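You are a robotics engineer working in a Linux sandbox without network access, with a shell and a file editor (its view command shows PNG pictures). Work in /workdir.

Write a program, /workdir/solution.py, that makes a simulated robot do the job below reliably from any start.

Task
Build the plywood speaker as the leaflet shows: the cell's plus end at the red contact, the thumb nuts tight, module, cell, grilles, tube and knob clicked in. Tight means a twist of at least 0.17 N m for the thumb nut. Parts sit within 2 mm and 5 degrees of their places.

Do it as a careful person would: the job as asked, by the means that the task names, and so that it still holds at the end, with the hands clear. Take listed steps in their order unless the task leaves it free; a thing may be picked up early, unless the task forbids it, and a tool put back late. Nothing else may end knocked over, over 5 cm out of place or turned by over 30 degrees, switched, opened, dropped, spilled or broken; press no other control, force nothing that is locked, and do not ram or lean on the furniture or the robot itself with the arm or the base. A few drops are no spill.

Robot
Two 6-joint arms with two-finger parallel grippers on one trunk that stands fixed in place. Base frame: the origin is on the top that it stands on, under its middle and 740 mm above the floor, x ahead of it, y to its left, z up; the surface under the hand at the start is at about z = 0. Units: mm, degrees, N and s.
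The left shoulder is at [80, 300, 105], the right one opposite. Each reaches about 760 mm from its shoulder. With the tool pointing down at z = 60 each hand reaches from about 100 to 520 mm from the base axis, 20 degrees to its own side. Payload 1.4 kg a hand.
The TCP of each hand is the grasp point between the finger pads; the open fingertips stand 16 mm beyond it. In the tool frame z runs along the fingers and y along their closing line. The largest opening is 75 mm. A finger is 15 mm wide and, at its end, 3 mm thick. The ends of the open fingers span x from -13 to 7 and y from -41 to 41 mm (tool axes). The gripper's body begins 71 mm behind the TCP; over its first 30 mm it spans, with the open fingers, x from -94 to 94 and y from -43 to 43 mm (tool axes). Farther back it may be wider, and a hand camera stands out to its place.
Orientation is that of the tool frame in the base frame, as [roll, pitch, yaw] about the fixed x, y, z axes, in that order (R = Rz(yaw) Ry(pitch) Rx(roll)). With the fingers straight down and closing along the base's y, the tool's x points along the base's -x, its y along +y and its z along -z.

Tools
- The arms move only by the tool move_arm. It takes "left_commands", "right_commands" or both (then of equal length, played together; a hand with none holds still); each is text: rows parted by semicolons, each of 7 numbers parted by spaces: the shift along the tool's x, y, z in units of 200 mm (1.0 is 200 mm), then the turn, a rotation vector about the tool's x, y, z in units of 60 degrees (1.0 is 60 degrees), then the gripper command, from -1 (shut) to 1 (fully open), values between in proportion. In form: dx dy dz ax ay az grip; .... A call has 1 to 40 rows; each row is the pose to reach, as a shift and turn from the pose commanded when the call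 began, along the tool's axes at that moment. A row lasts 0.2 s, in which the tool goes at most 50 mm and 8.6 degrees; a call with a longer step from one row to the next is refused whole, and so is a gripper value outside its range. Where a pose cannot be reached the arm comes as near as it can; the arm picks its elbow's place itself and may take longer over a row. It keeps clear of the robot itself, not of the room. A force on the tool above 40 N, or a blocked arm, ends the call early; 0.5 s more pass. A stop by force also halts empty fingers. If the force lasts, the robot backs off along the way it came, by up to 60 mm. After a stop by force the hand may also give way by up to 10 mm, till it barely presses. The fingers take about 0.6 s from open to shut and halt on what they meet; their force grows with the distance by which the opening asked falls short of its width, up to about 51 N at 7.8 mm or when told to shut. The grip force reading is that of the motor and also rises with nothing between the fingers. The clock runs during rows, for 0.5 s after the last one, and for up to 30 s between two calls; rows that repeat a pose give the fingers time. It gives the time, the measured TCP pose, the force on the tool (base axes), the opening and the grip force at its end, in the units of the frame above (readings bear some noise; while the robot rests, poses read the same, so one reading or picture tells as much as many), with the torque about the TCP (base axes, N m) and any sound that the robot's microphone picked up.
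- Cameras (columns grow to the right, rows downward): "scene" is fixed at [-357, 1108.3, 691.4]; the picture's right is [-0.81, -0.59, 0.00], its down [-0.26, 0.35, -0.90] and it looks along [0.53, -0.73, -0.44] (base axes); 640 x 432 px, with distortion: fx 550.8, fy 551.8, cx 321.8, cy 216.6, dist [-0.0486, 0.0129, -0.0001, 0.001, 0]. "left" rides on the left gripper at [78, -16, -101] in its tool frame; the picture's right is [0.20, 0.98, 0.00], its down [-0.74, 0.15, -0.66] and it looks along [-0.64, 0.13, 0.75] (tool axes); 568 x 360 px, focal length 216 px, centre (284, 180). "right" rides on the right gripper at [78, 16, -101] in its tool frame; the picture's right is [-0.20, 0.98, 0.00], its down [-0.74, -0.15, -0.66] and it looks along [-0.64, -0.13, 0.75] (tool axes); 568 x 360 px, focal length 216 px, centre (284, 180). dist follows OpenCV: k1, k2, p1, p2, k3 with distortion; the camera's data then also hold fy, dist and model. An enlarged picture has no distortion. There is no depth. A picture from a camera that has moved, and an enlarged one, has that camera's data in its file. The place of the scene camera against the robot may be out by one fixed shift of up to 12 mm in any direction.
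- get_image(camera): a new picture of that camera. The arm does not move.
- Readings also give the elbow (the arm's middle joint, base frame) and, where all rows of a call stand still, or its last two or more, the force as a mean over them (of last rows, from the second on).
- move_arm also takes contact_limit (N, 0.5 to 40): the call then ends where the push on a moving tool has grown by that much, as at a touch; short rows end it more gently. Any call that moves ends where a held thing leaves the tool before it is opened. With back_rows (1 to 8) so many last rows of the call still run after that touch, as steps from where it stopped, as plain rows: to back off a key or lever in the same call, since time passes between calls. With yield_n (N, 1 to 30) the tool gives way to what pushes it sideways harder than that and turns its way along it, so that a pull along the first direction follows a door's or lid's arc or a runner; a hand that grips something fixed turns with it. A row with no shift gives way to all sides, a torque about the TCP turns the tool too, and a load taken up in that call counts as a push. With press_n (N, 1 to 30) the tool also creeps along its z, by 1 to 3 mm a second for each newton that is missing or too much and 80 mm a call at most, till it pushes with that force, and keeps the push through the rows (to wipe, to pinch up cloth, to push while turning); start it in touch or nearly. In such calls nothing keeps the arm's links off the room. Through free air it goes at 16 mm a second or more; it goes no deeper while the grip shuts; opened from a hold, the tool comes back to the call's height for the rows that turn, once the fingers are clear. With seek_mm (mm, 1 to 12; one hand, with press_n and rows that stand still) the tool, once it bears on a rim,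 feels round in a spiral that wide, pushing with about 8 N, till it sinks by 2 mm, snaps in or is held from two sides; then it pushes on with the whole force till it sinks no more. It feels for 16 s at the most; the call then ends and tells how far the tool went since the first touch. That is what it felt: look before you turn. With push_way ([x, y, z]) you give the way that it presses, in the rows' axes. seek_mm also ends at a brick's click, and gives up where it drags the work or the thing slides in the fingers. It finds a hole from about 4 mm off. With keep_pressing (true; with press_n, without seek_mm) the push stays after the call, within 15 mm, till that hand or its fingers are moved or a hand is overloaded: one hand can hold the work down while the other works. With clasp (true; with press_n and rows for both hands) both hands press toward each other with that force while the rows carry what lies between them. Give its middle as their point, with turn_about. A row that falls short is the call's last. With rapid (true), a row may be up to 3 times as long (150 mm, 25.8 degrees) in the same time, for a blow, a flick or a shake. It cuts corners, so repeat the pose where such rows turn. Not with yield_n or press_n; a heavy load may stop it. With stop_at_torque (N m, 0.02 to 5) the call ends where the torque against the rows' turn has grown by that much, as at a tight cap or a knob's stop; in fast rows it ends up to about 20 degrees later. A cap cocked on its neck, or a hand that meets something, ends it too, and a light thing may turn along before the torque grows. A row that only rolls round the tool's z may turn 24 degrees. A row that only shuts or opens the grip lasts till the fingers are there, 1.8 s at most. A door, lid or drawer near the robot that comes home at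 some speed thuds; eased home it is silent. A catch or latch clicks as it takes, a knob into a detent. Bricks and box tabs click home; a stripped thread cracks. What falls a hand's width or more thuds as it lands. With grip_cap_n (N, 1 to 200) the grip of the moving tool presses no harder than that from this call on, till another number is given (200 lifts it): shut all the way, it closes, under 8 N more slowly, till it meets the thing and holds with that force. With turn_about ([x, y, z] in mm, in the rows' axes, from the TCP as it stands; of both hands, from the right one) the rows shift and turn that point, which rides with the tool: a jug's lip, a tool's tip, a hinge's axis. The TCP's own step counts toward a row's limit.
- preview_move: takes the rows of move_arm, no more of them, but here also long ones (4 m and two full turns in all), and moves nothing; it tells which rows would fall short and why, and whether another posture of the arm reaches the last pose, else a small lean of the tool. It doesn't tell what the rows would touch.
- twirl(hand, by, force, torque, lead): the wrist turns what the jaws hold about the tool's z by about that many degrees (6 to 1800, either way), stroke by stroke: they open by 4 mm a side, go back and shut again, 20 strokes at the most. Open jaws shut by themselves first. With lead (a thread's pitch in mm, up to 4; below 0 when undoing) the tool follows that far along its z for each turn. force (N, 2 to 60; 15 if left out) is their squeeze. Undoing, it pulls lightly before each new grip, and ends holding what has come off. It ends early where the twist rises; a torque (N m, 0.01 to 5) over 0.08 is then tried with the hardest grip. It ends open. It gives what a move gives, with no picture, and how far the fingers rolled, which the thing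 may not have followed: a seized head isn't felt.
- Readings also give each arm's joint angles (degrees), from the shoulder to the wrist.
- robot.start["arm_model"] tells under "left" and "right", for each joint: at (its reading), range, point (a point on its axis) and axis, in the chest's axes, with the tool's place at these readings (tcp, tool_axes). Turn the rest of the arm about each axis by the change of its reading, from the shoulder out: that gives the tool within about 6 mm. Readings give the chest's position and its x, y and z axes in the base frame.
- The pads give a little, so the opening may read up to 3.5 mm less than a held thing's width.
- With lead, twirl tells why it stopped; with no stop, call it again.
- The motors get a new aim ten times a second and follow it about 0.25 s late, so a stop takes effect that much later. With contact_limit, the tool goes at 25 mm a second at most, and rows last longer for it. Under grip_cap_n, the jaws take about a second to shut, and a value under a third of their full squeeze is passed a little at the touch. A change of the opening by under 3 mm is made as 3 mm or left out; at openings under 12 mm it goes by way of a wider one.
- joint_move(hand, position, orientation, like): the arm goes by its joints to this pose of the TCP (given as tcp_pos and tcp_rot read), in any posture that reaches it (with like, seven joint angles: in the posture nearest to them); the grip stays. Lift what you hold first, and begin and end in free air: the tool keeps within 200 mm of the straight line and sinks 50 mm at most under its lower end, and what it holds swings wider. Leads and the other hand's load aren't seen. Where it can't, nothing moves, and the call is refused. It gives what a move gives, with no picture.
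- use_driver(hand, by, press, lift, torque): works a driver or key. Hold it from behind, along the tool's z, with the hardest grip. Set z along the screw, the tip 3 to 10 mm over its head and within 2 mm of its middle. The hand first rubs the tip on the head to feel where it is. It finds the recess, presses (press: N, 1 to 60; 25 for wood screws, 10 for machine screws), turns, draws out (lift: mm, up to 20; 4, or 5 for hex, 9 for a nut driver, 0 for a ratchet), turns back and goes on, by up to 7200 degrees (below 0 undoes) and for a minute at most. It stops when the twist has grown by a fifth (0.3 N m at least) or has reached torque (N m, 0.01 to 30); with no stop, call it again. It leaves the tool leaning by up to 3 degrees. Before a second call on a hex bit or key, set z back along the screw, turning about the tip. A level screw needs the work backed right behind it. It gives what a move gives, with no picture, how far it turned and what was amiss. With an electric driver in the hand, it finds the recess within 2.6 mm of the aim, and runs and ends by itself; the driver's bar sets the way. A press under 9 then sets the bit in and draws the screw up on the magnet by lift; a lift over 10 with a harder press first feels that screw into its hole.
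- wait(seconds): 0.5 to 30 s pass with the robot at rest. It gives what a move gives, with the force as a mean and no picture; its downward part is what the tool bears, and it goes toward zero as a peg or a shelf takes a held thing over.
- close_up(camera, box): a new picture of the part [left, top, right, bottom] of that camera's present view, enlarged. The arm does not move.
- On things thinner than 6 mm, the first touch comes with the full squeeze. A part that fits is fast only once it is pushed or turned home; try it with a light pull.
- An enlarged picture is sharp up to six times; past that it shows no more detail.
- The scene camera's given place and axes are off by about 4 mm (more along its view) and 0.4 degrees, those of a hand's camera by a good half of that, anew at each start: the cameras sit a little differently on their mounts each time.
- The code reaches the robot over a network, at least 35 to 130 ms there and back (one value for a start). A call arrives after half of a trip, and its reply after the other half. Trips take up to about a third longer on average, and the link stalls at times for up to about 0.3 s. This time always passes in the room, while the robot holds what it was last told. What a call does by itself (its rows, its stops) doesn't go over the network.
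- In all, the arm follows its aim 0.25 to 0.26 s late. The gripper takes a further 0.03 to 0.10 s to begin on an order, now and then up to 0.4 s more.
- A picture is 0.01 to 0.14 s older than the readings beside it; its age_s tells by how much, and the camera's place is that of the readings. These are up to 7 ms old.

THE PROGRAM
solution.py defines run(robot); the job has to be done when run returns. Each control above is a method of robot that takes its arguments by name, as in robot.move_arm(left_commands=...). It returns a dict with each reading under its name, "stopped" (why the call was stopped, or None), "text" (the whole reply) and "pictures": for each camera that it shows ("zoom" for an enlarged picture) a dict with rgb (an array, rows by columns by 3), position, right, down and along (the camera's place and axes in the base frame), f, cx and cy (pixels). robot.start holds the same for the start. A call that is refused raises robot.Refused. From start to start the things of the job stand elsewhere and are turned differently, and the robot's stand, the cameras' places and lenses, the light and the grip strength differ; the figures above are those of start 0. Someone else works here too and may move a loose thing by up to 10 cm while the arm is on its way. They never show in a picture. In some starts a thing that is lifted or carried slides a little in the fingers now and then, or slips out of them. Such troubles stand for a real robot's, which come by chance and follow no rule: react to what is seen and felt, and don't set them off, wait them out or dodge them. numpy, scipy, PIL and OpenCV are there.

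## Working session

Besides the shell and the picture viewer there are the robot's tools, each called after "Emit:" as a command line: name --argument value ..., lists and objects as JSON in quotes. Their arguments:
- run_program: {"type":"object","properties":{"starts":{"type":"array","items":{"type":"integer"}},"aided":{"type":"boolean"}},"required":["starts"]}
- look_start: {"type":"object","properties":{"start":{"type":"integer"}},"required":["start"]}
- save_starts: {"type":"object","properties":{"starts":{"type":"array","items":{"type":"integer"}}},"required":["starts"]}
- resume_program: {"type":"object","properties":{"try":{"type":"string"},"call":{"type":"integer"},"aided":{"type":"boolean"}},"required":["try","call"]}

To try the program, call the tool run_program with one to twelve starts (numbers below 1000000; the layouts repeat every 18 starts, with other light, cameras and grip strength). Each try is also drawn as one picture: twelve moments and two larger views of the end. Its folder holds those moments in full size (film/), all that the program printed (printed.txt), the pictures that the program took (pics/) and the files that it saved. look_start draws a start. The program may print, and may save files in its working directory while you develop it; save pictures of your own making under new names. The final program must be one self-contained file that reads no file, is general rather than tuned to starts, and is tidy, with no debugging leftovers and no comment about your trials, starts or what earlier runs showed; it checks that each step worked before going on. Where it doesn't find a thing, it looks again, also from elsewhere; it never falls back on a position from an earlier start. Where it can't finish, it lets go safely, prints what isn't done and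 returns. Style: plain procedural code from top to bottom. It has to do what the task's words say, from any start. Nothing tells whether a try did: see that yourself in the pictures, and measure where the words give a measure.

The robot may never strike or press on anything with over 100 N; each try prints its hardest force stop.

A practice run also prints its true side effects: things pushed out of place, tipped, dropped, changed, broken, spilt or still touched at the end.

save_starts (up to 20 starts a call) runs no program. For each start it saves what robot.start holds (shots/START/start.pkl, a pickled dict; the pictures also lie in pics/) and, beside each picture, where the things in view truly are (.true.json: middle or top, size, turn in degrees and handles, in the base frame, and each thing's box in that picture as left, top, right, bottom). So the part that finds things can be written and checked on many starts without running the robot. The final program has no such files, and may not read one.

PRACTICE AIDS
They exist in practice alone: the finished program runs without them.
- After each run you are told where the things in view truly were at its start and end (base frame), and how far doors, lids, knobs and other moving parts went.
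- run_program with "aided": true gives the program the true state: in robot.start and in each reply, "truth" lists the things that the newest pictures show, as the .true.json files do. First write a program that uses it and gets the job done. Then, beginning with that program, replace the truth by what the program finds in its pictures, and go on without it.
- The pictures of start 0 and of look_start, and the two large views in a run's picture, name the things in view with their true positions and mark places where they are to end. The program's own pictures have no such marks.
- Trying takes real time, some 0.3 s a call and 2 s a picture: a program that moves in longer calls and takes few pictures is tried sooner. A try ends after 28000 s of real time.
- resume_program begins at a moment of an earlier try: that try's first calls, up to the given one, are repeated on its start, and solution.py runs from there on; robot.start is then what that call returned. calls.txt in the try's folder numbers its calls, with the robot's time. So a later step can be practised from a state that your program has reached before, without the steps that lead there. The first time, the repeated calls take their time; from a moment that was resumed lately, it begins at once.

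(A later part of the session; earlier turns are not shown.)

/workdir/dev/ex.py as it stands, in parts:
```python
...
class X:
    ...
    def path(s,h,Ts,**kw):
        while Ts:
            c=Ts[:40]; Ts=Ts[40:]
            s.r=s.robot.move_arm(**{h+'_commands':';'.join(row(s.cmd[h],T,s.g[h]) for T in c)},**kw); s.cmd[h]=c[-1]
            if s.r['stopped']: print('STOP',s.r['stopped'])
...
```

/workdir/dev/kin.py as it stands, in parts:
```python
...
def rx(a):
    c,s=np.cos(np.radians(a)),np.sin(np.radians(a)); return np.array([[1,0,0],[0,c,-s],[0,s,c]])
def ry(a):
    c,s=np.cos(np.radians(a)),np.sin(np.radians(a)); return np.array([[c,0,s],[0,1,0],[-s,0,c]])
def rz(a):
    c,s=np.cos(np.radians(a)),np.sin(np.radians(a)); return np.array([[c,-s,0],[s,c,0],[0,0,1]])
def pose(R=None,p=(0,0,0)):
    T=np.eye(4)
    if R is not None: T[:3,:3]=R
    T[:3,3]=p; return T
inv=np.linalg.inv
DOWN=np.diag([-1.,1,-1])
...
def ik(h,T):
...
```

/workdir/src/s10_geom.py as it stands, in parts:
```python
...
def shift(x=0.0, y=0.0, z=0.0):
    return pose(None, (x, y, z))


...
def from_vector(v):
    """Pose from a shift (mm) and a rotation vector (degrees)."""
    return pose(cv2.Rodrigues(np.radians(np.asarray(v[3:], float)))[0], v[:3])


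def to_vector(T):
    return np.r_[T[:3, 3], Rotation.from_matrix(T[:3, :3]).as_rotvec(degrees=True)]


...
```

```bash
cd /workdir && cat dev/id3.py dev/ident.py dev/pfit.py dev/mont.py dev/crop.py; ls shots/0 shots/0/pics start0/pics; python3 -c "
import json
d=json.load(open('shots/0/pics/000_scene.true.json')) if __import__('os').path.exists('shots/0/pics/000_scene.true.json') else None
print(json.dumps(d)[:5000])"
```

```text
from lib import *
from kin import fk,ik,SIDE
from scipy.optimize import least_squares
C=pose(rz(-90),[210,-27,72])
def model(h,o,x,X):
    q=o['q']; r=np.radians
    m2=math.sin(r(q[1])); m3=math.sin(r(q[1]+q[2]-13.8)); m4=math.sin(r(q[1]+q[2]+q[3]))
    e=x[:6]+[0,x[12]*m2+x[13]*(m3-1),x[14]*(m3-1),x[15]*m4,x[16]*math.sin(r(q[4]-90)),0]+x[17:23]*np.clip((o['qc']-q)/0.3,-1,1)+x[29:35]*(q-[55,10,90,75,90,-30])/100
    return pose(None,[60,300*SIDE[h],0])@from_vector(x[23:29])@pose(None,[-60,-300*SIDE[h],0])@fk(h,q+e)@from_vector(x[35:41])@X@from_vector(x[6:12])
for run in('006_start1','006_start19'):
  out=pickle.load(open(f'../runs/{run}/id.pkl','rb'))
  for h in('left','right'):
    O=[o for o in out if o['h']==h and o['share']>0.46]; X=from_vector(np.mean([to_vector(o['X']) for o in O],0))
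    O=[o for o in O if o['tag']=='rand']+[o for o in O if o['tag']!='rand'][::3]
    for name,idx in(('off+cam',range(12)),('+sag',range(17)),('+play',range(23)),('+base',range(29)),('+gain',range(35))):
        idx=list(idx)
        def errs(v):
            x=np.zeros(41); x[idx]=v
            return np.array([to_vector(inv(o['T'])@inv(model(h,o,x,X))@C) for o in O])
        def res(v):
            return np.r_[np.concatenate([np.linalg.cholesky(inv(inv(o['info'])*2+np.diag([.05,.05,.05,.003,.003,.003]))).T@e for o,e in zip(O,errs(v))]),v/4]
        s=least_squares(res,np.zeros(len(idx)),loss='cauchy',f_scale=2)
        E=errs(s.x); print(run,h,name,round(s.cost,1),'med',np.median(np.abs(E),0),'p90',np.percentile(np.abs(E),90,axis=0))
        if name in('+play','+gain'): print('    off',s.x[:6],'cam',s.x[6:12],'sag',s.x[12:17],'play',s.x[17:23],s.x[23:])
from lib import *
from kin import fk,ik,rpose,rq
import sys
C=pose(rz(-90),[210,-27,72])
for run in sys.argv[1:]:
    log=pickle.load(open(run+'/log.pkl','rb')); out=[]
    for e in log:
        if e['tag']=='grip': continue
        p=e['pic']; h=e['h']; G=inv(camT(p))@C
        r=fit(p,CABINET,G,[9,9,7,2.5,2.5,2.5])
        out.append(dict(h=h,tag=e['tag'],share=r['share'],count=r['count'],T=r['T'],info=r['info'],q=ik(h,rpose(e['r'],h)),qr=rq(e['r'],h),qc=ik(h,e['cmd']),X=inv(rpose(e['r'],h))@camT(p)))
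        del p['tones']; p.pop('distances',0)
    pickle.dump(out,open(run+'/id.pkl','wb'))
from lib import *
from scipy.spatial import cKDTree
def pfit(build,P,views,widths=(4,3,3,2,2,1.5,1.5,1,1),fixed=(),sig=3.0):
    """views: dict(pic,T,group,prior(6 sigmas),arg,blockers); the poses of one group move together (in the shape's frame)"""
    K=[k for k in P if k not in fixed]; x=np.array([P[k] for k in K],float); x0=x.copy()
    G=sorted({v['group'] for v in views}); off={g:np.zeros(6) for g in G}; pri={v['group']:np.array(v['prior'],float) for v in views}
    mk=lambda x,v: build(SimpleNamespace(**dict(P,**dict(zip(K,x)))),*v.get('arg',()))
    for w in widths:
        n=len(K)+6*len(G); A=np.zeros((n,n)); b=np.zeros(n); tot=cnt=0
        for v in views:
            p=v['pic']; T=v['T']@from_vector(off[v['group']]); i=len(K)+6*G.index(v['group']); S=mk(x,v)
            allp=lambda S: visible_edges(dict(p,cx=1e5,cy=1e5,rgb=np.broadcast_to(0,(200000,200000,3))),dict(S,solids=[]),T)
            pts,tan=allp(S); vis,_=visible_edges(p,S,T,v.get('blockers',()))
            if len(vis)<3: continue
            idx=cKDTree(pts).query(vis)[1]
            uv,nm,mo=linearise(p,T,pts[idx],tan[idx]); rows=np.einsum('ni,nij->nj',nm,mo)
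            J=np.zeros((len(idx),n)); J[:,i:i+6]=rows
            for j in range(len(K)):
                for e in(.002,-.002):
                    pj=allp(mk(x+e*np.eye(len(K))[j],v))[0]
                    if len(pj)==len(pts): J[:,j]=((pj[idx]-pts[idx])/e*rows[:,:3]).sum(1); break
            o,st=edge_offsets(p,uv,nm,int(3*w+2)); m=st*np.exp(-.5*(o/w)**2); tot+=m.max(1).sum(); cnt+=len(m); m/=m.sum(1,keepdims=True)+.15
            A+=(J.T*m.sum(1))@J/w**2; b+=J.T@(m*o).sum(1)/w**2
        W=np.r_[np.full(len(K),sig),np.concatenate([pri[g] for g in G])]**-2.0; cur=np.r_[x-x0,np.concatenate([off[g] for g in G])]
        d=np.linalg.solve(A+np.diag(W),b-W*cur); x+=d[:len(K)]
        for k,g in enumerate(G): off[g]=off[g]+d[len(K)+6*k:len(K)+6*k+6]
    print({k:round(float(v),2) for k,v in zip(K,x)},'share %.2f'%(tot/cnt))
    for v in views: v['fit']=v['T']@from_vector(off[v['group']]); v['shape']=mk(x,v)
    return dict(P,**dict(zip(K,x))),off
import cv2,numpy as np,sys
def mont(ims,cols,out,scale=1):
    h=max(i.shape[0] for i in ims); w=max(i.shape[1] for i in ims)
    rows=(len(ims)+cols-1)//cols
    M=np.zeros((rows*h,cols*w,3),np.uint8)
    for k,i in enumerate(ims):
        M[k//cols*h:k//cols*h+i.shape[0],k%cols*w:k%cols*w+i.shape[1]]=i
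    if scale!=1: M=cv2.resize(M,None,fx=scale,fy=scale,interpolation=cv2.INTER_AREA if scale<1 else cv2.INTER_CUBIC)
    cv2.imwrite(out,M)
if __name__=='__main__':
    out=sys.argv[1]; cols=int(sys.argv[2]); sc=float(sys.argv[3])
    ims=[]
    for f in sys.argv[4:]:
        i=cv2.imread(f); cv2.putText(i,f[-28:],(3,12),0,0.45,(0,255,255),1); ims.append(i)
    mont(ims,cols,out,sc)
import cv2,sys,numpy as np
# crop.py out scale cols file:x0,y0,x1,y1 ...  (with coordinate ticks)
from mont import mont
out=sys.argv[1]; sc=float(sys.argv[2]); cols=int(sys.argv[3]); ims=[]
for a in sys.argv[4:]:
    f,b=a.split(':'); x0,y0,x1,y1=map(int,b.split(','))
    im=cv2.imread(f)[y0:y1,x0:x1]; im=(255*(im/255.)**0.7).astype(np.uint8)
    im=cv2.resize(im,None,fx=sc,fy=sc,interpolation=cv2.INTER_CUBIC)
    st=50 if sc>=1.5 else 100
    for x in range(-(-x0//st)*st,x1,st):
        cv2.line(im,(int((x-x0)*sc),0),(int((x-x0)*sc),6),(0,255,0)); cv2.putText(im,str(x),(int((x-x0)*sc)+2,16),0,0.35,(0,255,0))
    for y in range(-(-y0//st)*st,y1,st):
        cv2.line(im,(0,int((y-y0)*sc)),(6,int((y-y0)*sc)),(0,255,0)); cv2.putText(im,str(y),(8,int((y-y0)*sc)+4),0,0.35,(0,255,0))
    ims.append(im)
mont(ims,cols,out)
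shots/0:
pics
start.pkl

shots/0/pics:
000_left.json
000_left.png
000_left.true.json
000_right.json
000_right.png
000_right.true.json
000_scene.json
000_scene.png
000_scene.true.json

start0/pics:
000_left.json
000_left.png
000_right.json
000_right.png
000_scene.json
000_scene.png
{"time_s": 0.0, "things": [{"name": "speaker cabinet", "centre": [260.0, 123.0, 49.0], "size": [270.0, 104.0, 75.0], "yaw": -90.0, "tilt": 0, "foot_top_z": [11.0, 86.0], "box": [306, 217, 404, 290]}, {"name": "speaker front panel", "centre": [410.0, 123.0, 24.0], "size": [270.0, 104.0, 5.0], "yaw": -90.0, "tilt": 0, "foot_top_z": [21.0, 26.0], "box": [258, 215, 349, 269]}, {"name": "partition", "centre": [340.0, 323.0, 34.0], "size": [4.0, 91.0, 46.0], "yaw": -90.0, "tilt": 0, "foot_top_z": [11.0, 57.0], "box": [262, 264, 295, 290]}, {"name": "loudspeaker driver", "centre": [448.0, 323.0, 28.0], "size": [52.0, 52.0, 34.0], "yaw": -90.0, "tilt": 0, "foot_top_z": [11.0, 45.0], "box": [231, 255, 254, 274]}, {"name": "partition", "centre": [340.0, 383.0, 34.0], "size": [4.0, 91.0, 46.0], "yaw": -90.0, "tilt": 0, "foot_top_z": [11.0, 57.0], "box": [244, 275, 277, 303]}, {"name": "loudspeaker driver", "centre": [466.0, 523.0, 21.0], "size": [52.0, 52.0, 34.0], "yaw": 174.0, "tilt": 69, "foot_top_z": [-16.0, 57.0], "box": [158, 295, 183, 314]}, {"name": "amplifier module", "centre": [230.0, 328.0, 39.0], "size": [48.0, 32.0, 40.0], "yaw": -90.0, "tilt": 0, "foot_top_z": [19.0, 59.0], "box": [304, 286, 329, 310]}, {"name": "rechargeable cell", "centre": [230.0, 418.0, 22.0], "size": [65.0, 18.0, 18.0], "yaw": -90.0, "tilt": 0, "foot_top_z": [13.0, 31.0], "box": [277, 311, 304, 334]}, {"name": "thumb nut", "centre": [242.0, -172.0, 19.0], "size": [22.0, 22.0, 15.0], "yaw": -127.0, "tilt": 0, "foot_top_z":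 [11.0, 26.0], "box": [416, 212, 424, 220]}, {"name": "thumb nut", "centre": [306.0, -183.0, 19.0], "size": [22.0, 22.0, 15.0], "yaw": -146.0, "tilt": 0, "foot_top_z": [11.0, 26.0], "box": [397, 206, 405, 212]}, {"name": "grille", "centre": [464.0, -64.0, 16.0], "size": [59.0, 59.0, 10.0], "yaw": -161.0, "tilt": 0, "foot_top_z": [11.0, 21.0], "box": [322, 205, 342, 217]}, {"name": "grille", "centre": [492.0, -192.0, 16.0], "size": [59.0, 59.0, 10.0], "yaw": 109.0, "tilt": 0, "foot_top_z": [11.0, 21.0]}, {"name": "round knob", "centre": [360.0, -160.0, 19.0], "size": [22.0, 22.0, 16.0], "yaw": 16.0, "tilt": 0, "foot_top_z": [11.0, 28.0], "box": [377, 203, 385, 212]}, {"name": "folded grey t-shirt", "centre": [364.0, -441.0, 29.0], "size": [286.0, 372.0, 20.0], "yaw": -89.0, "tilt": 0, "foot_top_z": [20.0, 39.0], "box": [370, 153, 481, 202]}, {"name": "folded grey t-shirt", "centre": [381.0, -436.0, 9.0], "size": [286.0, 372.0, 20.0], "yaw": -91.0, "tilt": 0, "foot_top_z": [-4.0, 22.0], "box": [371, 182, 480, 208]}, {"name": "project board", "centre": [340.0, 123.0, 12.0], "size": [720.0, 320.0, 24.0], "yaw": -90.0, "tilt": 0, "foot_top_z": [0.0, 24.0], "box": [177, 197, 449, 356]}]}
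```

View /workdir/start0/pics/000_scene.png

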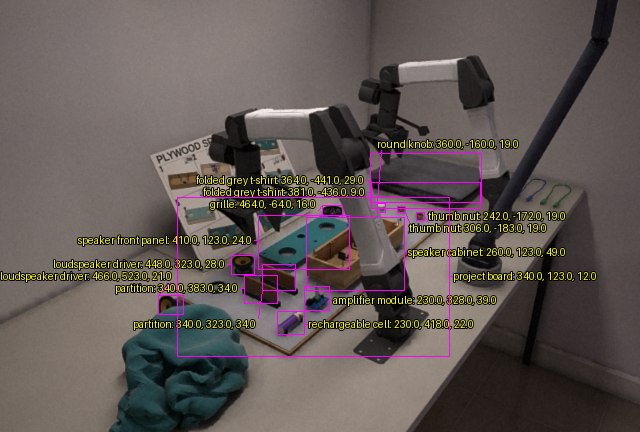

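View /workdir/runs/005_start1/m00.png

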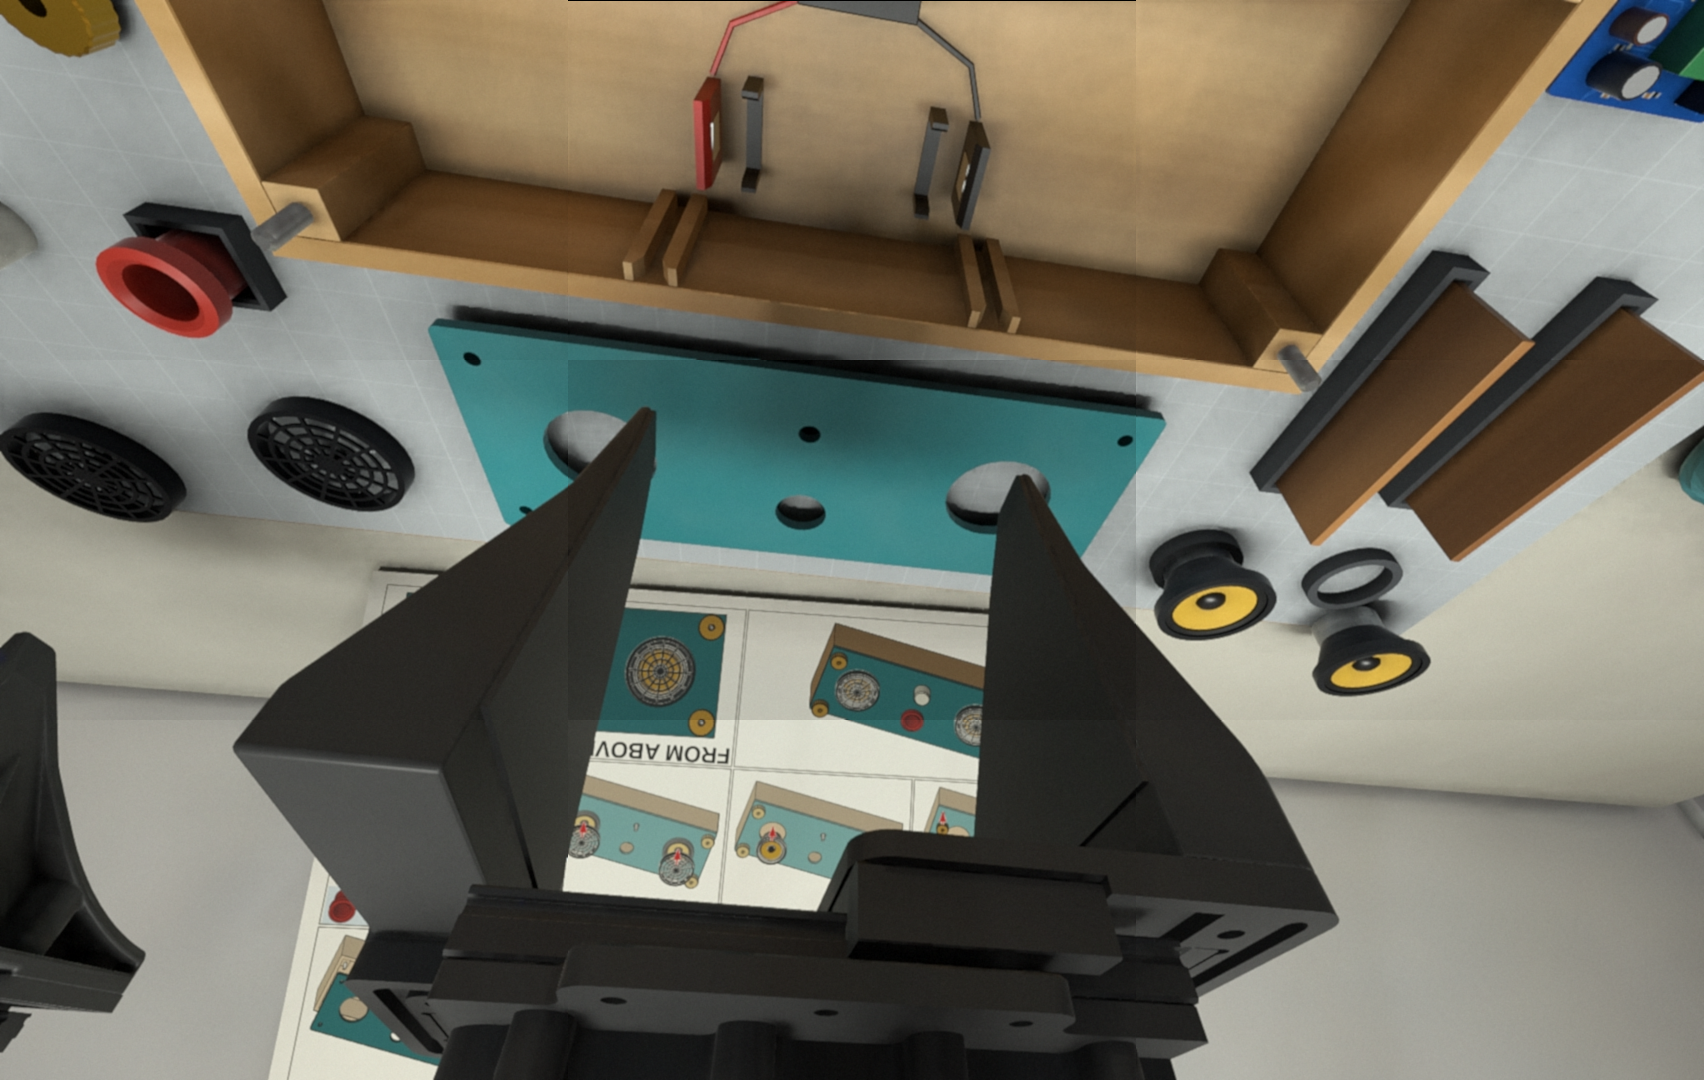

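```bash
cd /workdir && python3 dev/mont.py v/a.png 3 0.36 runs/005_start1/m0[3-9].png runs/005_start1/m1[0-4].png && df -h /workdir | tail -1 && du -sh runs && python3 -c "
import pickle,numpy as np
for k in range(18):
    s=pickle.load(open(f'shots/{k}/start.pkl','rb'))
    print(k,s['chest position'],s['chest axes'],s['left_tcp_pos'])
print(s.keys()); print(s['text'][:1500])
" | tail -12; tail -5 runs/008_start13/calls.txt | cut -c1-400
```

```text
/dev/vda        252G  1.9G   80G   3% /
478M	runs
left_joint angles: [0.5, 25.3, 0.0, 75.7, 79.7, 89.3, 0.7]
left_elbow: [193.1, 298.9, 343.9]
right_tcp_pos: [397.7, -294.2, 123.2]
right_tcp_rot: [179.4, -1.0, 179.7]
right_ft_force: [0.6, -0.9, -0.1]
right_moment: [0.03, -0.02, -0.02]
right_finger_gap: 75.1
right_finger_force: 0.0
right_joint angles: [0.6, 25.7, 0.0, 73.6, 81.7, 89.4, 0.9]
right_elbow: [195.1, -299.0, 342.8]
chest position: [0.1, 0.1, 105.1]
chest axes: [[1.0, 0.0, 0.0], [0.0, 1.0, 0.0], [0.0, 0.0, 1.0]]
268 281.5 s move_arm
269 282.5 s move_arm
270 283.4 s move_arm
271 284.5 s move_arm
272 285.5 s move_arm
```

View /workdir/v/a.png

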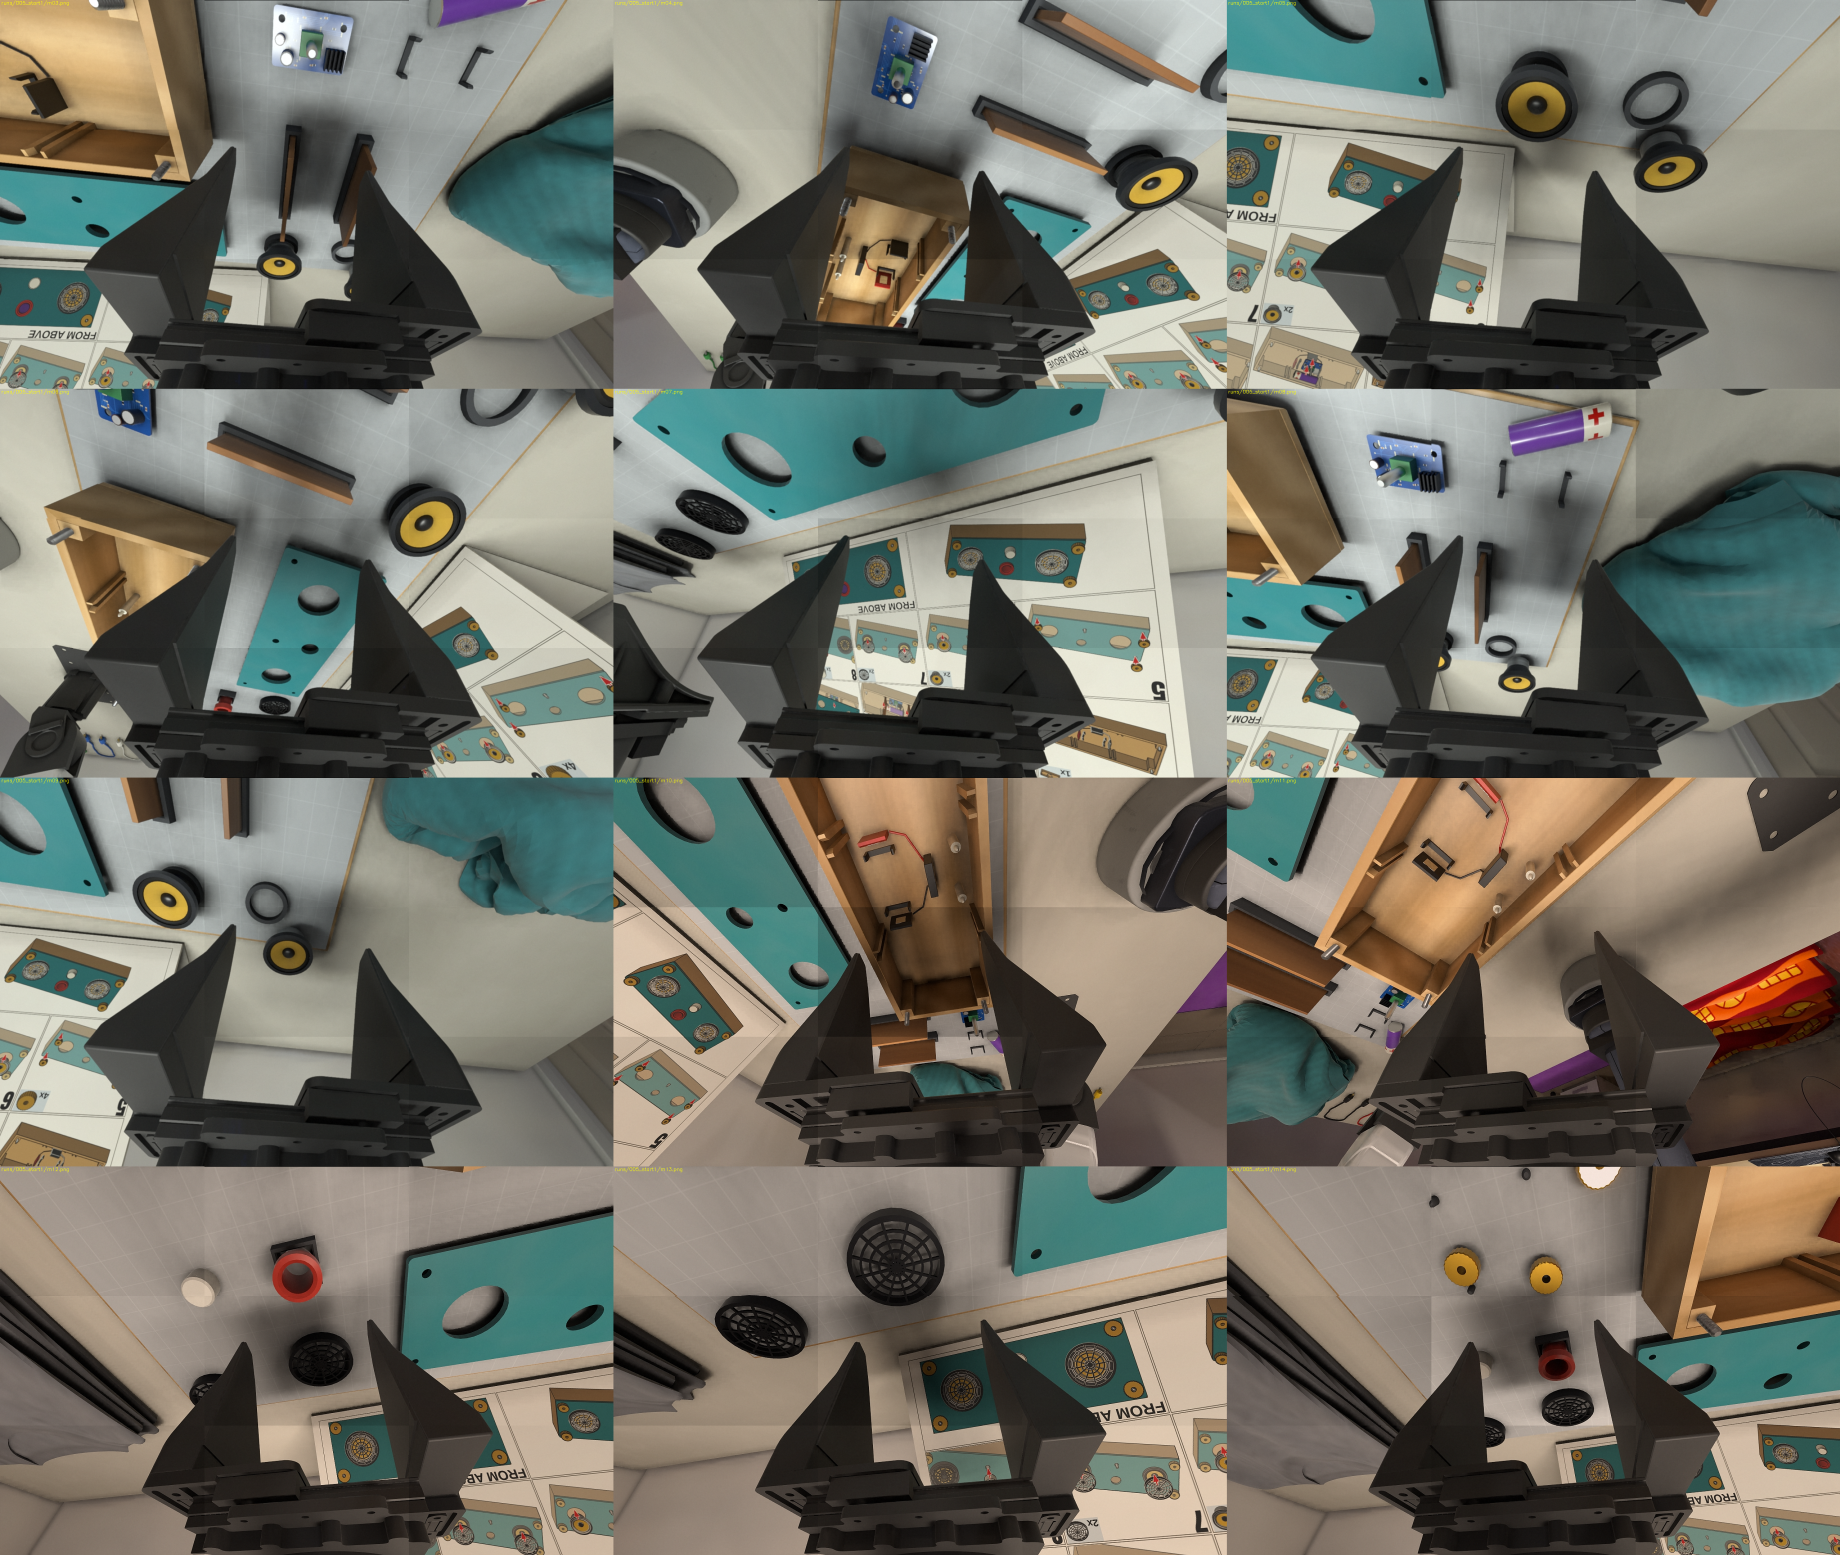

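```bash
cd /workdir/dev && python3 id3.py 2>&1 | grep -A1 "+gain" | grep -v "^--"; python3 - <<'E'
import pickle,numpy as np
L=pickle.load(open('../runs/008_start13/log.pkl','rb'))
print(len(L),L[0])
np.set_printoptions(precision=2,suppress=True,linewidth=170)
for j in range(6):
    D=np.array([(d[j],q[j]) for m,d,q in L if m==2]); D=D[np.argsort(D[:,0])]
    print(j,' '.join('%.1f:%.2f'%tuple(r) for r in D[::3]))
E
cat ../solution.py
```

```text
006_start1 left +gain 120.7 med [0.29 0.25 0.15 0.15 0.08 0.06] p90 [0.62 0.64 0.57 0.53 0.22 0.17]
    off [-0.31  0.43 -0.28  1.31 -1.64 -4.11] cam [ 1.9  -1.37  4.48 -0.14  0.43 -0.66] sag [-0.    1.49 -0.01  1.72 -1.75] play [-0.19 -0.06 -0.02 -0.03 -0.09 -0.08] [ 6.07 -0.25 -1.39  0.38 -0.98  0.31 -0.09  0.91  0.37  1.04  1.39  0.05]
006_start1 right +gain 76.7 med [0.22 0.18 0.15 0.11 0.03 0.04] p90 [0.59 0.38 0.38 0.27 0.12 0.1 ]
    off [-0.15  0.4   0.11 -0.13 -0.86  0.85] cam [-0.05 -3.28 -5.64 -0.48  0.08  0.37] sag [ 0.77  0.67  1.36  1.4  -1.68] play [-0.17 -0.04 -0.03 -0.06 -0.07 -0.04] [ 0.98 -1.25 -0.7   0.16 -1.   -0.15  0.11 -0.95 -0.22  0.88  1.39  0.05]
006_start19 left +gain 156.7 med [0.27 0.33 0.17 0.1  0.07 0.07] p90 [0.84 0.77 0.99 0.34 0.25 0.28]
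    off [-0.31 -0.48  0.5   0.3  -1.87 -2.03] cam [ 0.23 -0.12  0.14 -0.27 -0.99  1.05] sag [ 0.81  0.67 -0.43  2.53 -0.79] play [-0.18 -0.04 -0.   -0.02 -0.07  0.02] [ 5.47  2.74  3.33  1.23 -0.58  0.31 -0.47 -0.88  0.18  2.21 -0.05  0.2 ]
006_start19 right +gain 111.9 med [0.23 0.24 0.18 0.1  0.04 0.07] p90 [0.63 0.59 0.42 0.28 0.13 0.16]
    off [-0.17  0.44 -0.02 -0.14 -0.84  0.59] cam [-0.09 -1.66 -1.81 -0.09 -0.1   0.51] sag [ 1.26 -0.25  2.15  1.3  -1.43] play [-0.17 -0.05 -0.03 -0.04 -0.03  0.01] [ 0.48 -1.55 -0.72  0.14 -1.03 -0.16 -0.05 -1.78 -0.08  0.96  1.18  0.22]
270 (0, array([ 0.21322211,  1.44604753, -1.58134759, -0.95943207, -1.09703615,
       -1.01583999]), array([ 0.05993416,  0.30831665, -0.44786579, -0.38409418, -0.36513525,
       -0.33999168]))
0 -1.8:-0.72 -1.7:-0.51 -1.6:-0.53 -1.4:-0.27 -1.3:-0.28 -1.2:-0.34 -1.0:-0.16 -1.0:-0.24 -0.8:-0.13 -0.7:-0.11 -0.7:0.04 -0.6:-0.02 -0.5:0.03 -0.5:0.01 -0.4:-0.04 -0.4:0.03 0.4:0.07 0.5:0.05 0.5:0.04 0.6:0.03 0.7:0.10 0.8:0.14 0.9:0.22 1.0:0.10 1.1:0.29 1.2:0.18 1.2:0.26 1.5:0.50 1.5:0.40 1.7:0.49
1 -3.0:-0.77 -2.9:-0.98 -2.8:-0.70 -2.7:-0.72 -2.5:-0.44 -2.5:-0.44 -2.2:-0.27 -1.9:-0.06 -1.6:-0.17 -1.5:-0.13 -1.3:-0.05 -1.2:0.07 -1.1:0.03 -0.8:0.03 -0.6:-0.09 0.7:-0.05 0.9:0.02 1.1:-0.06 1.4:-0.07 1.5:0.04 1.6:0.05 1.7:0.26 1.7:0.22 1.8:0.07 2.1:0.48 2.4:0.35 2.4:0.66 2.6:0.58 2.8:0.80 3.0:0.91
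2 -3.0:-0.86 -2.9:-0.63 -2.7:-0.49 -2.7:-0.70 -2.7:-0.52 -2.4:-0.45 -2.3:-0.27 -2.2:-0.25 -2.1:-0.19 -1.9:-0.32 -1.9:-0.09 -1.8:-0.16 -1.8:0.03 -1.6:0.04 -1.5:-0.02 -1.4:-0.03 -1.4:-0.08 -1.3:-0.06 -1.3:0.04 -1.1:-0.04 -0.9:0.05 -0.7:-0.17 -0.6:0.05 0.9:-0.07 1.3:0.17 1.4:0.18 1.7:0.80 1.9:1.16 2.1:0.66 2.7:1.25
3 -2.5:-0.76 -2.4:-0.72 -2.2:-0.61 -1.8:-0.38 -1.6:-0.42 -1.4:-0.31 -1.4:-0.50 -1.3:-0.39 -1.2:-0.34 -1.2:-0.01 -1.1:0.07 -0.9:-0.13 -0.8:-0.02 -0.8:-0.20 -0.7:-0.28 -0.6:-0.05 -0.5:-0.17 0.6:-0.03 0.6:0.22 0.7:0.01 0.8:0.10 0.8:0.39 1.1:0.32 1.4:0.34 1.6:0.54 1.6:0.37 1.8:0.51 2.0:0.75 2.3:0.98 2.3:0.49
4 -2.5:-0.53 -2.5:-0.56 -2.4:-0.60 -2.2:-0.52 -2.0:-0.48 -1.9:-0.34 -1.7:-0.28 -1.5:-0.22 -1.3:-0.18 -1.0:-0.08 -0.9:-0.04 -0.8:-0.03 -0.7:-0.05 0.5:-0.06 0.6:0.03 0.7:0.09 0.7:-0.04 0.8:-0.01 0.9:-0.03 1.1:0.12 1.2:0.25 1.2:0.15 1.3:0.13 1.4:0.15 1.6:0.29 1.7:0.32 1.8:0.37 2.0:0.48 2.2:0.48 2.3:0.58
5 -2.7:-0.74 -2.6:-0.85 -2.4:-0.82 -2.2:-0.96 -2.1:-0.51 -1.9:-0.40 -1.9:-0.52 -1.7:-0.32 -1.5:-0.44 -1.5:-0.42 -1.4:-0.27 -1.3:-0.18 -1.2:-0.31 -1.1:-0.02 -1.0:-0.10 -0.9:-0.09 -0.8:0.02 -0.7:-0.09 -0.6:-0.10 0.9:0.01 1.0:0.05 1.2:0.08 1.4:0.30 1.5:0.46 1.8:0.65 2.1:0.54 2.2:0.85 2.5:0.93 2.7:0.93 2.8:1.07
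import sys; sys.path.insert(0,'/workdir/dev')
from ex import *
def run(robot):
    x=X(robot); rng=np.random.default_rng(0); log=[]; h='left'
    x.sync(h,tool([370,295,140])); x.line(h,tool([240,40,125],-50)); q0=ik(h,x.cmd[h])
    for mode in range(3):
      for k in range(90):
        q=ik(h,rpose(x.r,h)); sg=np.where(np.abs(q-q0)>0.8,np.sign(q0-q),rng.choice([-1,1],6))
        d=sg*rng.uniform(0.2,1.0,6)*[1.0,1.7,1.7,1.4,1.4,1.6]
        if mode==2: d*=1.8
        T=fk(h,q+d); N=fk(h,q+0.15*d)
        x.path(h,[[T],[T,T,T,N],[T,N]][mode]); log.append((mode,d,ik(h,rpose(x.r,h))-q))
    pickle.dump(log,open('log.pkl','wb'))
```

```bash
cd /workdir && cat > src/s20_arm.py <<'E'
# ---------------------------------------------------------------- the arms as they are read and as they truly stand

SIDE = {"left": 1, "right": -1}
OTHER = {"left": "right", "right": "left"}
LOWEST = np.array([-148, -88, 2, -88, 2, -118])
HIGHEST = np.array([173, 118, 175, 88, 178, 118])
WRIST_TO_TCP = np.array([44.0, 0.0, 166.2])
UPPER_ARM, FOREARM, FOREARM_BEND = 264.0, math.hypot(60, 245), math.atan2(60, 245)
STIFFNESS = np.array([80, 80, 80, 10, 10, 10]) * 1000 * (np.pi / 180) ** 2
BACKLASH = np.array([0.18, 0.1, 0.1, 0.1, 0.1, 0.1])

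OFFSET, CAMERA, SAG, PLAY = slice(0, 6), slice(6, 12), slice(12, 17), slice(17, 23)
FOOT, GAIN, STRAY = slice(23, 29), slice(29, 35), slice(35, 41)
ERROR_MEAN = np.r_[0, 0.2, 0, 0.3, -1, 0, np.zeros(6), 0.7, 0.6, 0.8, 1.6, -1.4,
                   -0.18, -0.04, -0.02, -0.04, -0.06, -0.03, np.zeros(18)]
ERROR_SIGMA = np.r_[0.8, 0.9, 0.9, 1.2, 1.2, 2.5, 3, 3, 3.5, 0.7, 0.7, 0.7, np.full(5, 0.8),
                    np.full(6, 0.05), 3, 3, 3, 0.7, 0.7, 0.3, np.full(6, 1.0), np.full(3, 0.35), np.full(3, 0.1)]


def shoulder(hand):
    return np.array([60.0, 300.0 * SIDE[hand], 105.0])


def forward(hand, q):
    """The tool's pose as it is read at joint angles q."""
    side, pitch = SIDE[hand], q[1] + q[2] + q[3] - 180
    swing = rz(-side * q[0])
    wrist = [20, 0, 0] + ry(q[1])[:, 2] * UPPER_ARM + ry(q[1] + q[2]) @ [-60, 0, 245] - ry(pitch)[:, 2] * 74
    R = swing @ ry(pitch) @ rx(side * (q[4] - 90)) @ rz(side * q[5]) @ DOWN
    return pose(R, shoulder(hand) + swing @ wrist + R @ WRIST_TO_TCP)


def inverse(hand, T):
    """Joint angles for one tool pose or a stack of them; a stretched elbow stands for out of reach."""
    side, D = SIDE[hand], T[..., :3, :3] @ DOWN
    x, y, z = np.moveaxis(T[..., :3, 3] - T[..., :3, :3] @ WRIST_TO_TCP - shoulder(hand), -1, 0)
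    swing = np.arctan2(y, x)
    c, s = np.cos(swing)[..., None], np.sin(swing)[..., None]
    ahead, across = c * D[..., 0, :] + s * D[..., 1, :], c * D[..., 1, :] - s * D[..., 0, :]
    pitch = np.arctan2(ahead[..., 2], D[..., 2, 2])
    out, up = np.hypot(x, y) - 20 + 74 * np.sin(pitch), z + 74 * np.cos(pitch)
    bend = np.arccos(np.clip((out ** 2 + up ** 2 - UPPER_ARM ** 2 - FOREARM ** 2) / (2 * UPPER_ARM * FOREARM), -1, 1))
    lean = np.arctan2(out, up) - np.arctan2(FOREARM * np.sin(bend), UPPER_ARM + FOREARM * np.cos(bend))
    elbow = bend + FOREARM_BEND
    return np.degrees(np.stack([-side * swing, lean, elbow, pitch + np.pi - lean - elbow,
                                np.pi / 2 - side * np.arcsin(np.clip(across[..., 2], -1, 1)),
                                side * np.arctan2(across[..., 0], across[..., 1])], axis=-1))


def room(q):
    """Degrees left to the nearest joint limit, or to an elbow that is too straight."""
    return np.minimum(np.minimum(q - LOWEST, HIGHEST - q).min(axis=-1), q[..., 2] - 35)


def jacobian(hand, q):
    """The tool's shift and turn, in base axes, for one degree of each joint."""
    T = forward(hand, q)
    moves = np.array([to_vector(inv(T) @ forward(hand, q + 0.01 * e)) * 100 for e in np.eye(6)]).T
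    return np.vstack([T[:3, :3] @ moves[:3], T[:3, :3] @ moves[3:]])


def joint_errors(q, play, errors):
    """How far the links truly stand from the motors' readings."""
    angles = np.stack([q[..., 1], q[..., 1] + q[..., 2] - 13.8, q[..., 1:4].sum(-1), q[..., 4] - 90], axis=-1)
    a, b, c, d, e = errors[SAG]
    levers = np.array([[0, a, 0, 0, 0, 0], [0, b, c, 0, 0, 0], [0, 0, 0, d, 0, 0], [0, 0, 0, 0, e, 0]])
    return (errors[OFFSET] + (np.sin(np.radians(angles)) - [0, 1, 0, 0]) @ levers + errors[PLAY] * play
            + errors[GAIN] * (q - [55, 10, 90, 75, 90, -30]) / 100)


def foot_error(hand, errors):
    foot = shift(*shoulder(hand)[:2])
    return foot @ from_vector(errors[FOOT]) @ inv(foot)


def true_tool(arm, q=None, errors=None):
    """Where the tool truly is, at the present joint readings or at q."""
    q, errors = arm.q if q is None else q, arm.errors if errors is None else errors
    links = forward(arm.hand, q + joint_errors(q, arm.play, errors))
    return foot_error(arm.hand, errors) @ links @ from_vector(errors[STRAY])


def camera_mount(arm, errors=None):
    return arm.mount @ from_vector((arm.errors if errors is None else errors)[CAMERA])


def true_camera(arm, errors=None):
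    return true_tool(arm, None, errors) @ camera_mount(arm, errors)


def joints_for(arm, T):
    """The joint readings at which the tool truly has pose T (or a stack of poses)."""
    links = inverse(arm.hand, inv(foot_error(arm.hand, arm.errors)) @ T @ inv(from_vector(arm.errors[STRAY])))
    q = links
    for _ in range(2):
        q = links - joint_errors(q, arm.play, arm.errors)
    return q


def read_pose(reading, hand):
    R = Rotation.from_euler("xyz", reading[hand + "_tcp_rot"], degrees=True).as_matrix()
    return pose(R, reading[hand + "_tcp_pos"])


def picture_pose(pic):
    axes = np.array([pic["right"], pic["down"], pic["along"]]).T
    return pose(Rotation.from_matrix(axes).as_matrix(), pic["position"])
E
cat > /tmp/t.py <<'E'
import sys; sys.path.insert(0,'/workdir/dev')
from lib import *
import kin
for k in (0,3,7,12):
    s=pickle.load(open(f'/workdir/shots/{k}/start.pkl','rb'))
    for h in SIDE:
        T=read_pose(s,h); q=inverse(h,T); p=s['pictures'][h]
        print(k,h,np.abs(q-kin.ik(h,T)).max().round(6),np.abs(forward(h,q)-T).max().round(6),to_vector(inv(T)@picture_pose(p)),p['position'],p['right'],[x for x in p if x not in('rgb',)][5:])
print(inverse('left',np.array([T,T])).shape)
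log=pickle.load(open('/workdir/runs/006_start1/log.pkl','rb'))
for h in SIDE:
    X=np.array([to_vector(inv(read_pose(e['r'],h))@picture_pose(e['pic'])) for e in log if e['h']==h]); print(X.mean(0),X.std(0))
E
python3 /tmp/t.py; cat runs/007_start0/printed.txt | cut -c1-260 | tail -40
```

```text
0 left 0.0 0.0 [  78.69  -16.54 -100.93  -34.29  -27.89   74.72] [320.6 278.8 224. ] [-0.21  0.98 -0.01] ['cx', 'cy', 'age_s']
0 right 0.0 0.0 [ 78.6   17.01 -99.5  -29.38 -36.18  96.9 ] [ 322.3 -278.5  229.6] [0.21 0.98 0.01] ['cx', 'cy', 'age_s']
3 left 0.0 0.0 [  77.89  -16.67 -101.    -34.39  -27.87   74.73] [320.9 278.4 209.9] [-0.21  0.98 -0.01] ['cx', 'cy', 'age_s']
3 right 0.0 0.0 [ 78.99  16.12 -99.88 -29.52 -36.12  96.82] [ 321.5 -279.5  222.7] [0.21 0.98 0.01] ['cx', 'cy', 'age_s']
7 left 0.0 0.0 [  77.67  -16.2  -101.07  -34.36  -27.95   74.62] [320.2 278.9 216.5] [-0.21  0.98 -0.01] ['cx', 'cy', 'age_s']
7 right 0.0 0.0 [ 78.41  15.55 -99.86 -29.53 -36.15  96.78] [ 322.1 -280.   223.1] [0.21 0.98 0.01] ['cx', 'cy', 'age_s']
12 left 0.0 0.0 [  78.15  -16.36 -101.12  -34.38  -27.96   74.64] [321.  278.5 216.5] [-0.21  0.98 -0.01] ['cx', 'cy', 'age_s']
12 right 0.0 0.0 [ 79.16  17.1  -99.32 -29.59 -36.28  96.8 ] [ 321.2 -278.9  223.3] [0.21 0.98 0.  ] ['cx', 'cy', 'age_s']
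(2, 6)
[  78.26  -16.42 -100.95  -34.41  -28.     74.68] [0.22 0.27 0.17 0.06 0.05 0.09]
[ 77.57  16.17 -99.73 -29.44 -36.26  96.78] [0.24 0.43 0.2  0.06 0.07 0.07]
25 [109.7, -87.1, 29.6] [179.1, 0.3, -139.7] [1.1, 0.2, 0.9] [0.01, 0.05, 0.01] None
20 [109.5, -86.9, 25.1] [179.1, 0.3, -139.7] [-0.3, -0.2, 1.7] [-0.03, 0.04, 0.03] None
15 [109.7, -87.1, 20.0] [179.1, 0.3, -139.7] [-0.1, 0.4, 1.1] [-0.03, 0.03, 0.01] None
10 [109.1, -88.0, 15.7] [179.2, 0.1, -139.7] [0.0, 0.1, 5.5] [0.01, -0.01, 0.01] None
5 [108.9, -87.9, 15.6] [179.2, 0.1, -139.7] [0.4, -1.4, 8.8] [-0.05, -0.05, 0.01] None
0 [109.0, -87.9, 15.5] [179.2, 0.1, -139.7] [0.4, 0.8, 15.3] [-0.02, -0.05, -0.02] None
-5 [108.9, -87.8, 15.3] [179.2, 0.1, -139.7] [1.4, -0.7, 19.0] [-0.01, 0.0, -0.02] None
-10 [109.0, -87.6, 15.2] [179.0, 0.0, -139.8] [1.6, -1.2, 22.5] [-0.01, -0.04, 0.0] None
-15 [108.7, -87.4, 14.8] [178.9, -0.1, -139.7] [1.2, -1.3, 27.8] [-0.03, -0.05, -0.04] None
(6, 0) [109.6, -87.2, 14.5] [177.7, -0.9, -140.0] [-0.9, -2.5, 24.7] [-0.03, -0.02, 0.0] None
(-6, 0) [107.9, -88.4, 14.0] [178.8, 0.3, -139.6] [4.8, -3.0, 27.1] [-0.01, -0.01, 0.02] None
(0, 6) [107.5, -88.0, 13.5] [179.2, -0.5, -139.6] [0.2, -5.2, 27.3] [0.04, -0.06, -0.02] None
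(0, -6) [109.1, -88.8, 13.0] [178.1, 0.7, -139.9] [1.0, -2.3, 27.1] [0.01, -0.05, -0.06] None
(0, 0) [107.6, -88.4, 13.4] [178.1, -0.1, -135.2] [0.1, -4.5, 27.3] [0.02, -0.06, -0.1] None
(0, 0) [108.6, -87.5, 13.8] [178.5, -0.4, -144.3] [2.6, -3.4, 26.1] [0.1, -0.03, 0.09] None
STOP stopped in row 2 (right hand): the force on the tool changed by as much as was asked; the commanded pose now lies on the row's line, as far along as the tool got
t: 43.3
left_tcp_pos: [329.7, 298.3, 150.7]
left_tcp_rot: [-179.6, 0.4, 179.4]
left_ft_force: [0.2, 0.1, -0.2]
left_moment: [0.01, 0.01, -0.03]
left_finger_gap: 75.0
left_finger_force: 0.0
left_joint angles: [0.2, 9.0, 0.0, 89.0, 81.6, 89.6, -0.5]
left_elbow: [120.9, 299.9, 366.0]
right_tcp_pos: [109.5, -88.7, 16.2]
right_tcp_rot: [179.2, -0.3, -140.8]
right_ft_force: [0.6, -0.2, 1.9]
right_moment: [0.03, 0.03, -0.01]
right_finger_gap: 3.9
right_finger_force: 0.4
right_joint angles: [70.2, 1.6, 0.0, 128.8, 49.5, 89.2, 31.0]
right_elbow: [69.1, -274.1, 369.0]
right joints allow a turn about the tool's z of: [90.0, -160.0]
chest position: [0.0, 0.0, 105.0]
chest axes: [[1.0, 0.0, 0.0], [0.0, 1.0, 0.0], [0.0, 0.0, 1.0]]
stopped in row 2 (right hand): the force on the tool changed by as much as was asked; the commanded pose now lies on the row's line, as far along as the tool got
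[109.6, -88.8, 16.2] [0.0, -0.2, 1.4]
[108.5, -91.8, 31.2] [179.7, -0.8, -140.5]
47.0 [110.3, -88.1, 54.5] [179.4, 0.0, -140.5]
```

```bash
cd /workdir && cat > src/s35_filter.py <<'E'
# ---------------------------------------------------------------- learning the arms' errors from landmarks

SLOTS = {"left": slice(0, 41), "right": slice(41, 82), "board": slice(82, 88), "cabinet": slice(88, 94),
         "panel": slice(94, 100)}
FIT_FLOOR = np.diag(np.square([0.15, 0.15, 0.15, 0.06, 0.06, 0.06]))


def new_world(robot):
    """All that the program knows: the arms, the things found and one covariance for arms and landmarks."""
    w = SimpleNamespace(robot=robot, reading=robot.start, arms={}, things=[], marks={}, cov=np.eye(100))
    for hand in SIDE:
        T = read_pose(robot.start, hand)
        q = inverse(hand, T)
        w.arms[hand] = SimpleNamespace(hand=hand, q=q, aim=q, sure=False, play=np.zeros(6), grip=1.0, gap=75.0,
                                       held=None, errors=ERROR_MEAN.copy(), drag=DRAG.copy(),
                                       mount=inv(T) @ picture_pose(robot.start["pictures"][hand]))
        w.cov[SLOTS[hand], SLOTS[hand]] = np.diag(ERROR_SIGMA ** 2)
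    return w


def take_reading(w, reading):
    """Note the joints; the part of an arm's error that no model explains changes as the arm moves."""
    w.reading = reading
    for hand, arm in w.arms.items():
        q = inverse(hand, read_pose(reading, hand))
        kept = math.exp(-np.maximum(np.abs(q - arm.q) - 0.1, 0).sum() / 25)
        arm.play = np.clip(arm.play + (q - arm.q) / BACKLASH, -1, 1)
        arm.q, arm.gap = q, reading[hand + "_finger_gap"]
        stray = np.arange(100)[SLOTS[hand]][STRAY]
        arm.errors[STRAY] *= kept
        w.cov[stray] *= kept
        w.cov[:, stray] *= kept
        w.cov[stray, stray] += (1 - kept ** 2) * ERROR_SIGMA[STRAY] ** 2
    return reading


def loosen(w, name, sigmas, forget=False):
    """A landmark may have moved by so much; with forget, nothing else is known of it."""
    if forget:
        w.cov[SLOTS[name]] = 0
        w.cov[:, SLOTS[name]] = 0
    w.cov[SLOTS[name], SLOTS[name]] += np.diag(np.square(sigmas))


def expected(w, arm, name):
    """The pose in the camera's frame of a landmark or of the fingers, and its derivatives by the unknowns."""
    def seen(errors):
        if name == "fingers":
            return inv(camera_mount(arm, errors))
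        return inv(true_camera(arm, errors)) @ w.marks[name].pose

    guess, H = seen(arm.errors), np.zeros((6, 100))
    back = inv(guess)
    moved = np.array([back @ seen(arm.errors + 0.01 * e) for e in np.eye(41)])
    H[:3, SLOTS[arm.hand]] = moved[:, :3, 3].T * 100
    H[3:, SLOTS[arm.hand]] = Rotation.from_matrix(moved[:, :3, :3]).as_rotvec(degrees=True).T * 100
    if name != "fingers":
        H[:, SLOTS[name]] = np.eye(6)
    return guess, H


def fit_noise(found):
    return inv(found["info"] / 4 + 1e-6 * np.eye(6)) + FIT_FLOOR


def learn(w, arm, name, found):
    """One iterated Kalman step with a landmark's fit."""
    errors = {hand: other.errors for hand, other in w.arms.items()}
    poses = {key: thing.pose for key, thing in w.marks.items()}
    step = np.zeros(100)
    for _ in range(2):
        guess, H = expected(w, arm, name)
        gain = w.cov @ H.T @ inv(H @ w.cov @ H.T + fit_noise(found))
        step = gain @ (to_vector(inv(guess) @ found["T"]) + H @ step)
        for hand, other in w.arms.items():
            other.errors = errors[hand] + step[SLOTS[hand]]
        for key, thing in w.marks.items():
            thing.pose = poses[key] @ from_vector(step[SLOTS[key]])
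    rest = np.eye(100) - gain @ H
    w.cov = rest @ w.cov @ rest.T + gain @ fit_noise(found) @ gain.T
E
cat >> src/s20_arm.py <<'E'
E
python3 - <<'E'
import re
p='/workdir/src/s20_arm.py'; s=open(p).read()
s=s.replace("BACKLASH = np.array([0.18, 0.1, 0.1, 0.1, 0.1, 0.1])\n","BACKLASH = np.array([0.18, 0.1, 0.1, 0.1, 0.1, 0.1])\nDRAG = np.array([[0.35, 1.0, 0.6, 0.6, 0.7, 0.75], [0.35, 1.0, 1.1, 0.5, 0.7, 0.7]])\n")
open(p,'w').write(s)
E
cd dev && python3 crop.py ../v/a.png 2 3 ../runs/005_start1/m03.png:1050,20,1500,320 ../runs/005_start1/m05.png:1050,150,1500,450 ../runs/005_start1/m04.png:950,200,1400,500 ../runs/005_start1/m12.png:650,130,1100,430 ../runs/005_start1/m14.png:480,0,930,300 ../runs/005_start1/m08.png:800,0,1250,300 ../runs/005_start1/m09.png:600,280,1050,580 ../runs/005_start1/m12.png:0,0,450,300 ../runs/005_start1/m04.png:520,20,970,320
```

```text
(no output)
```

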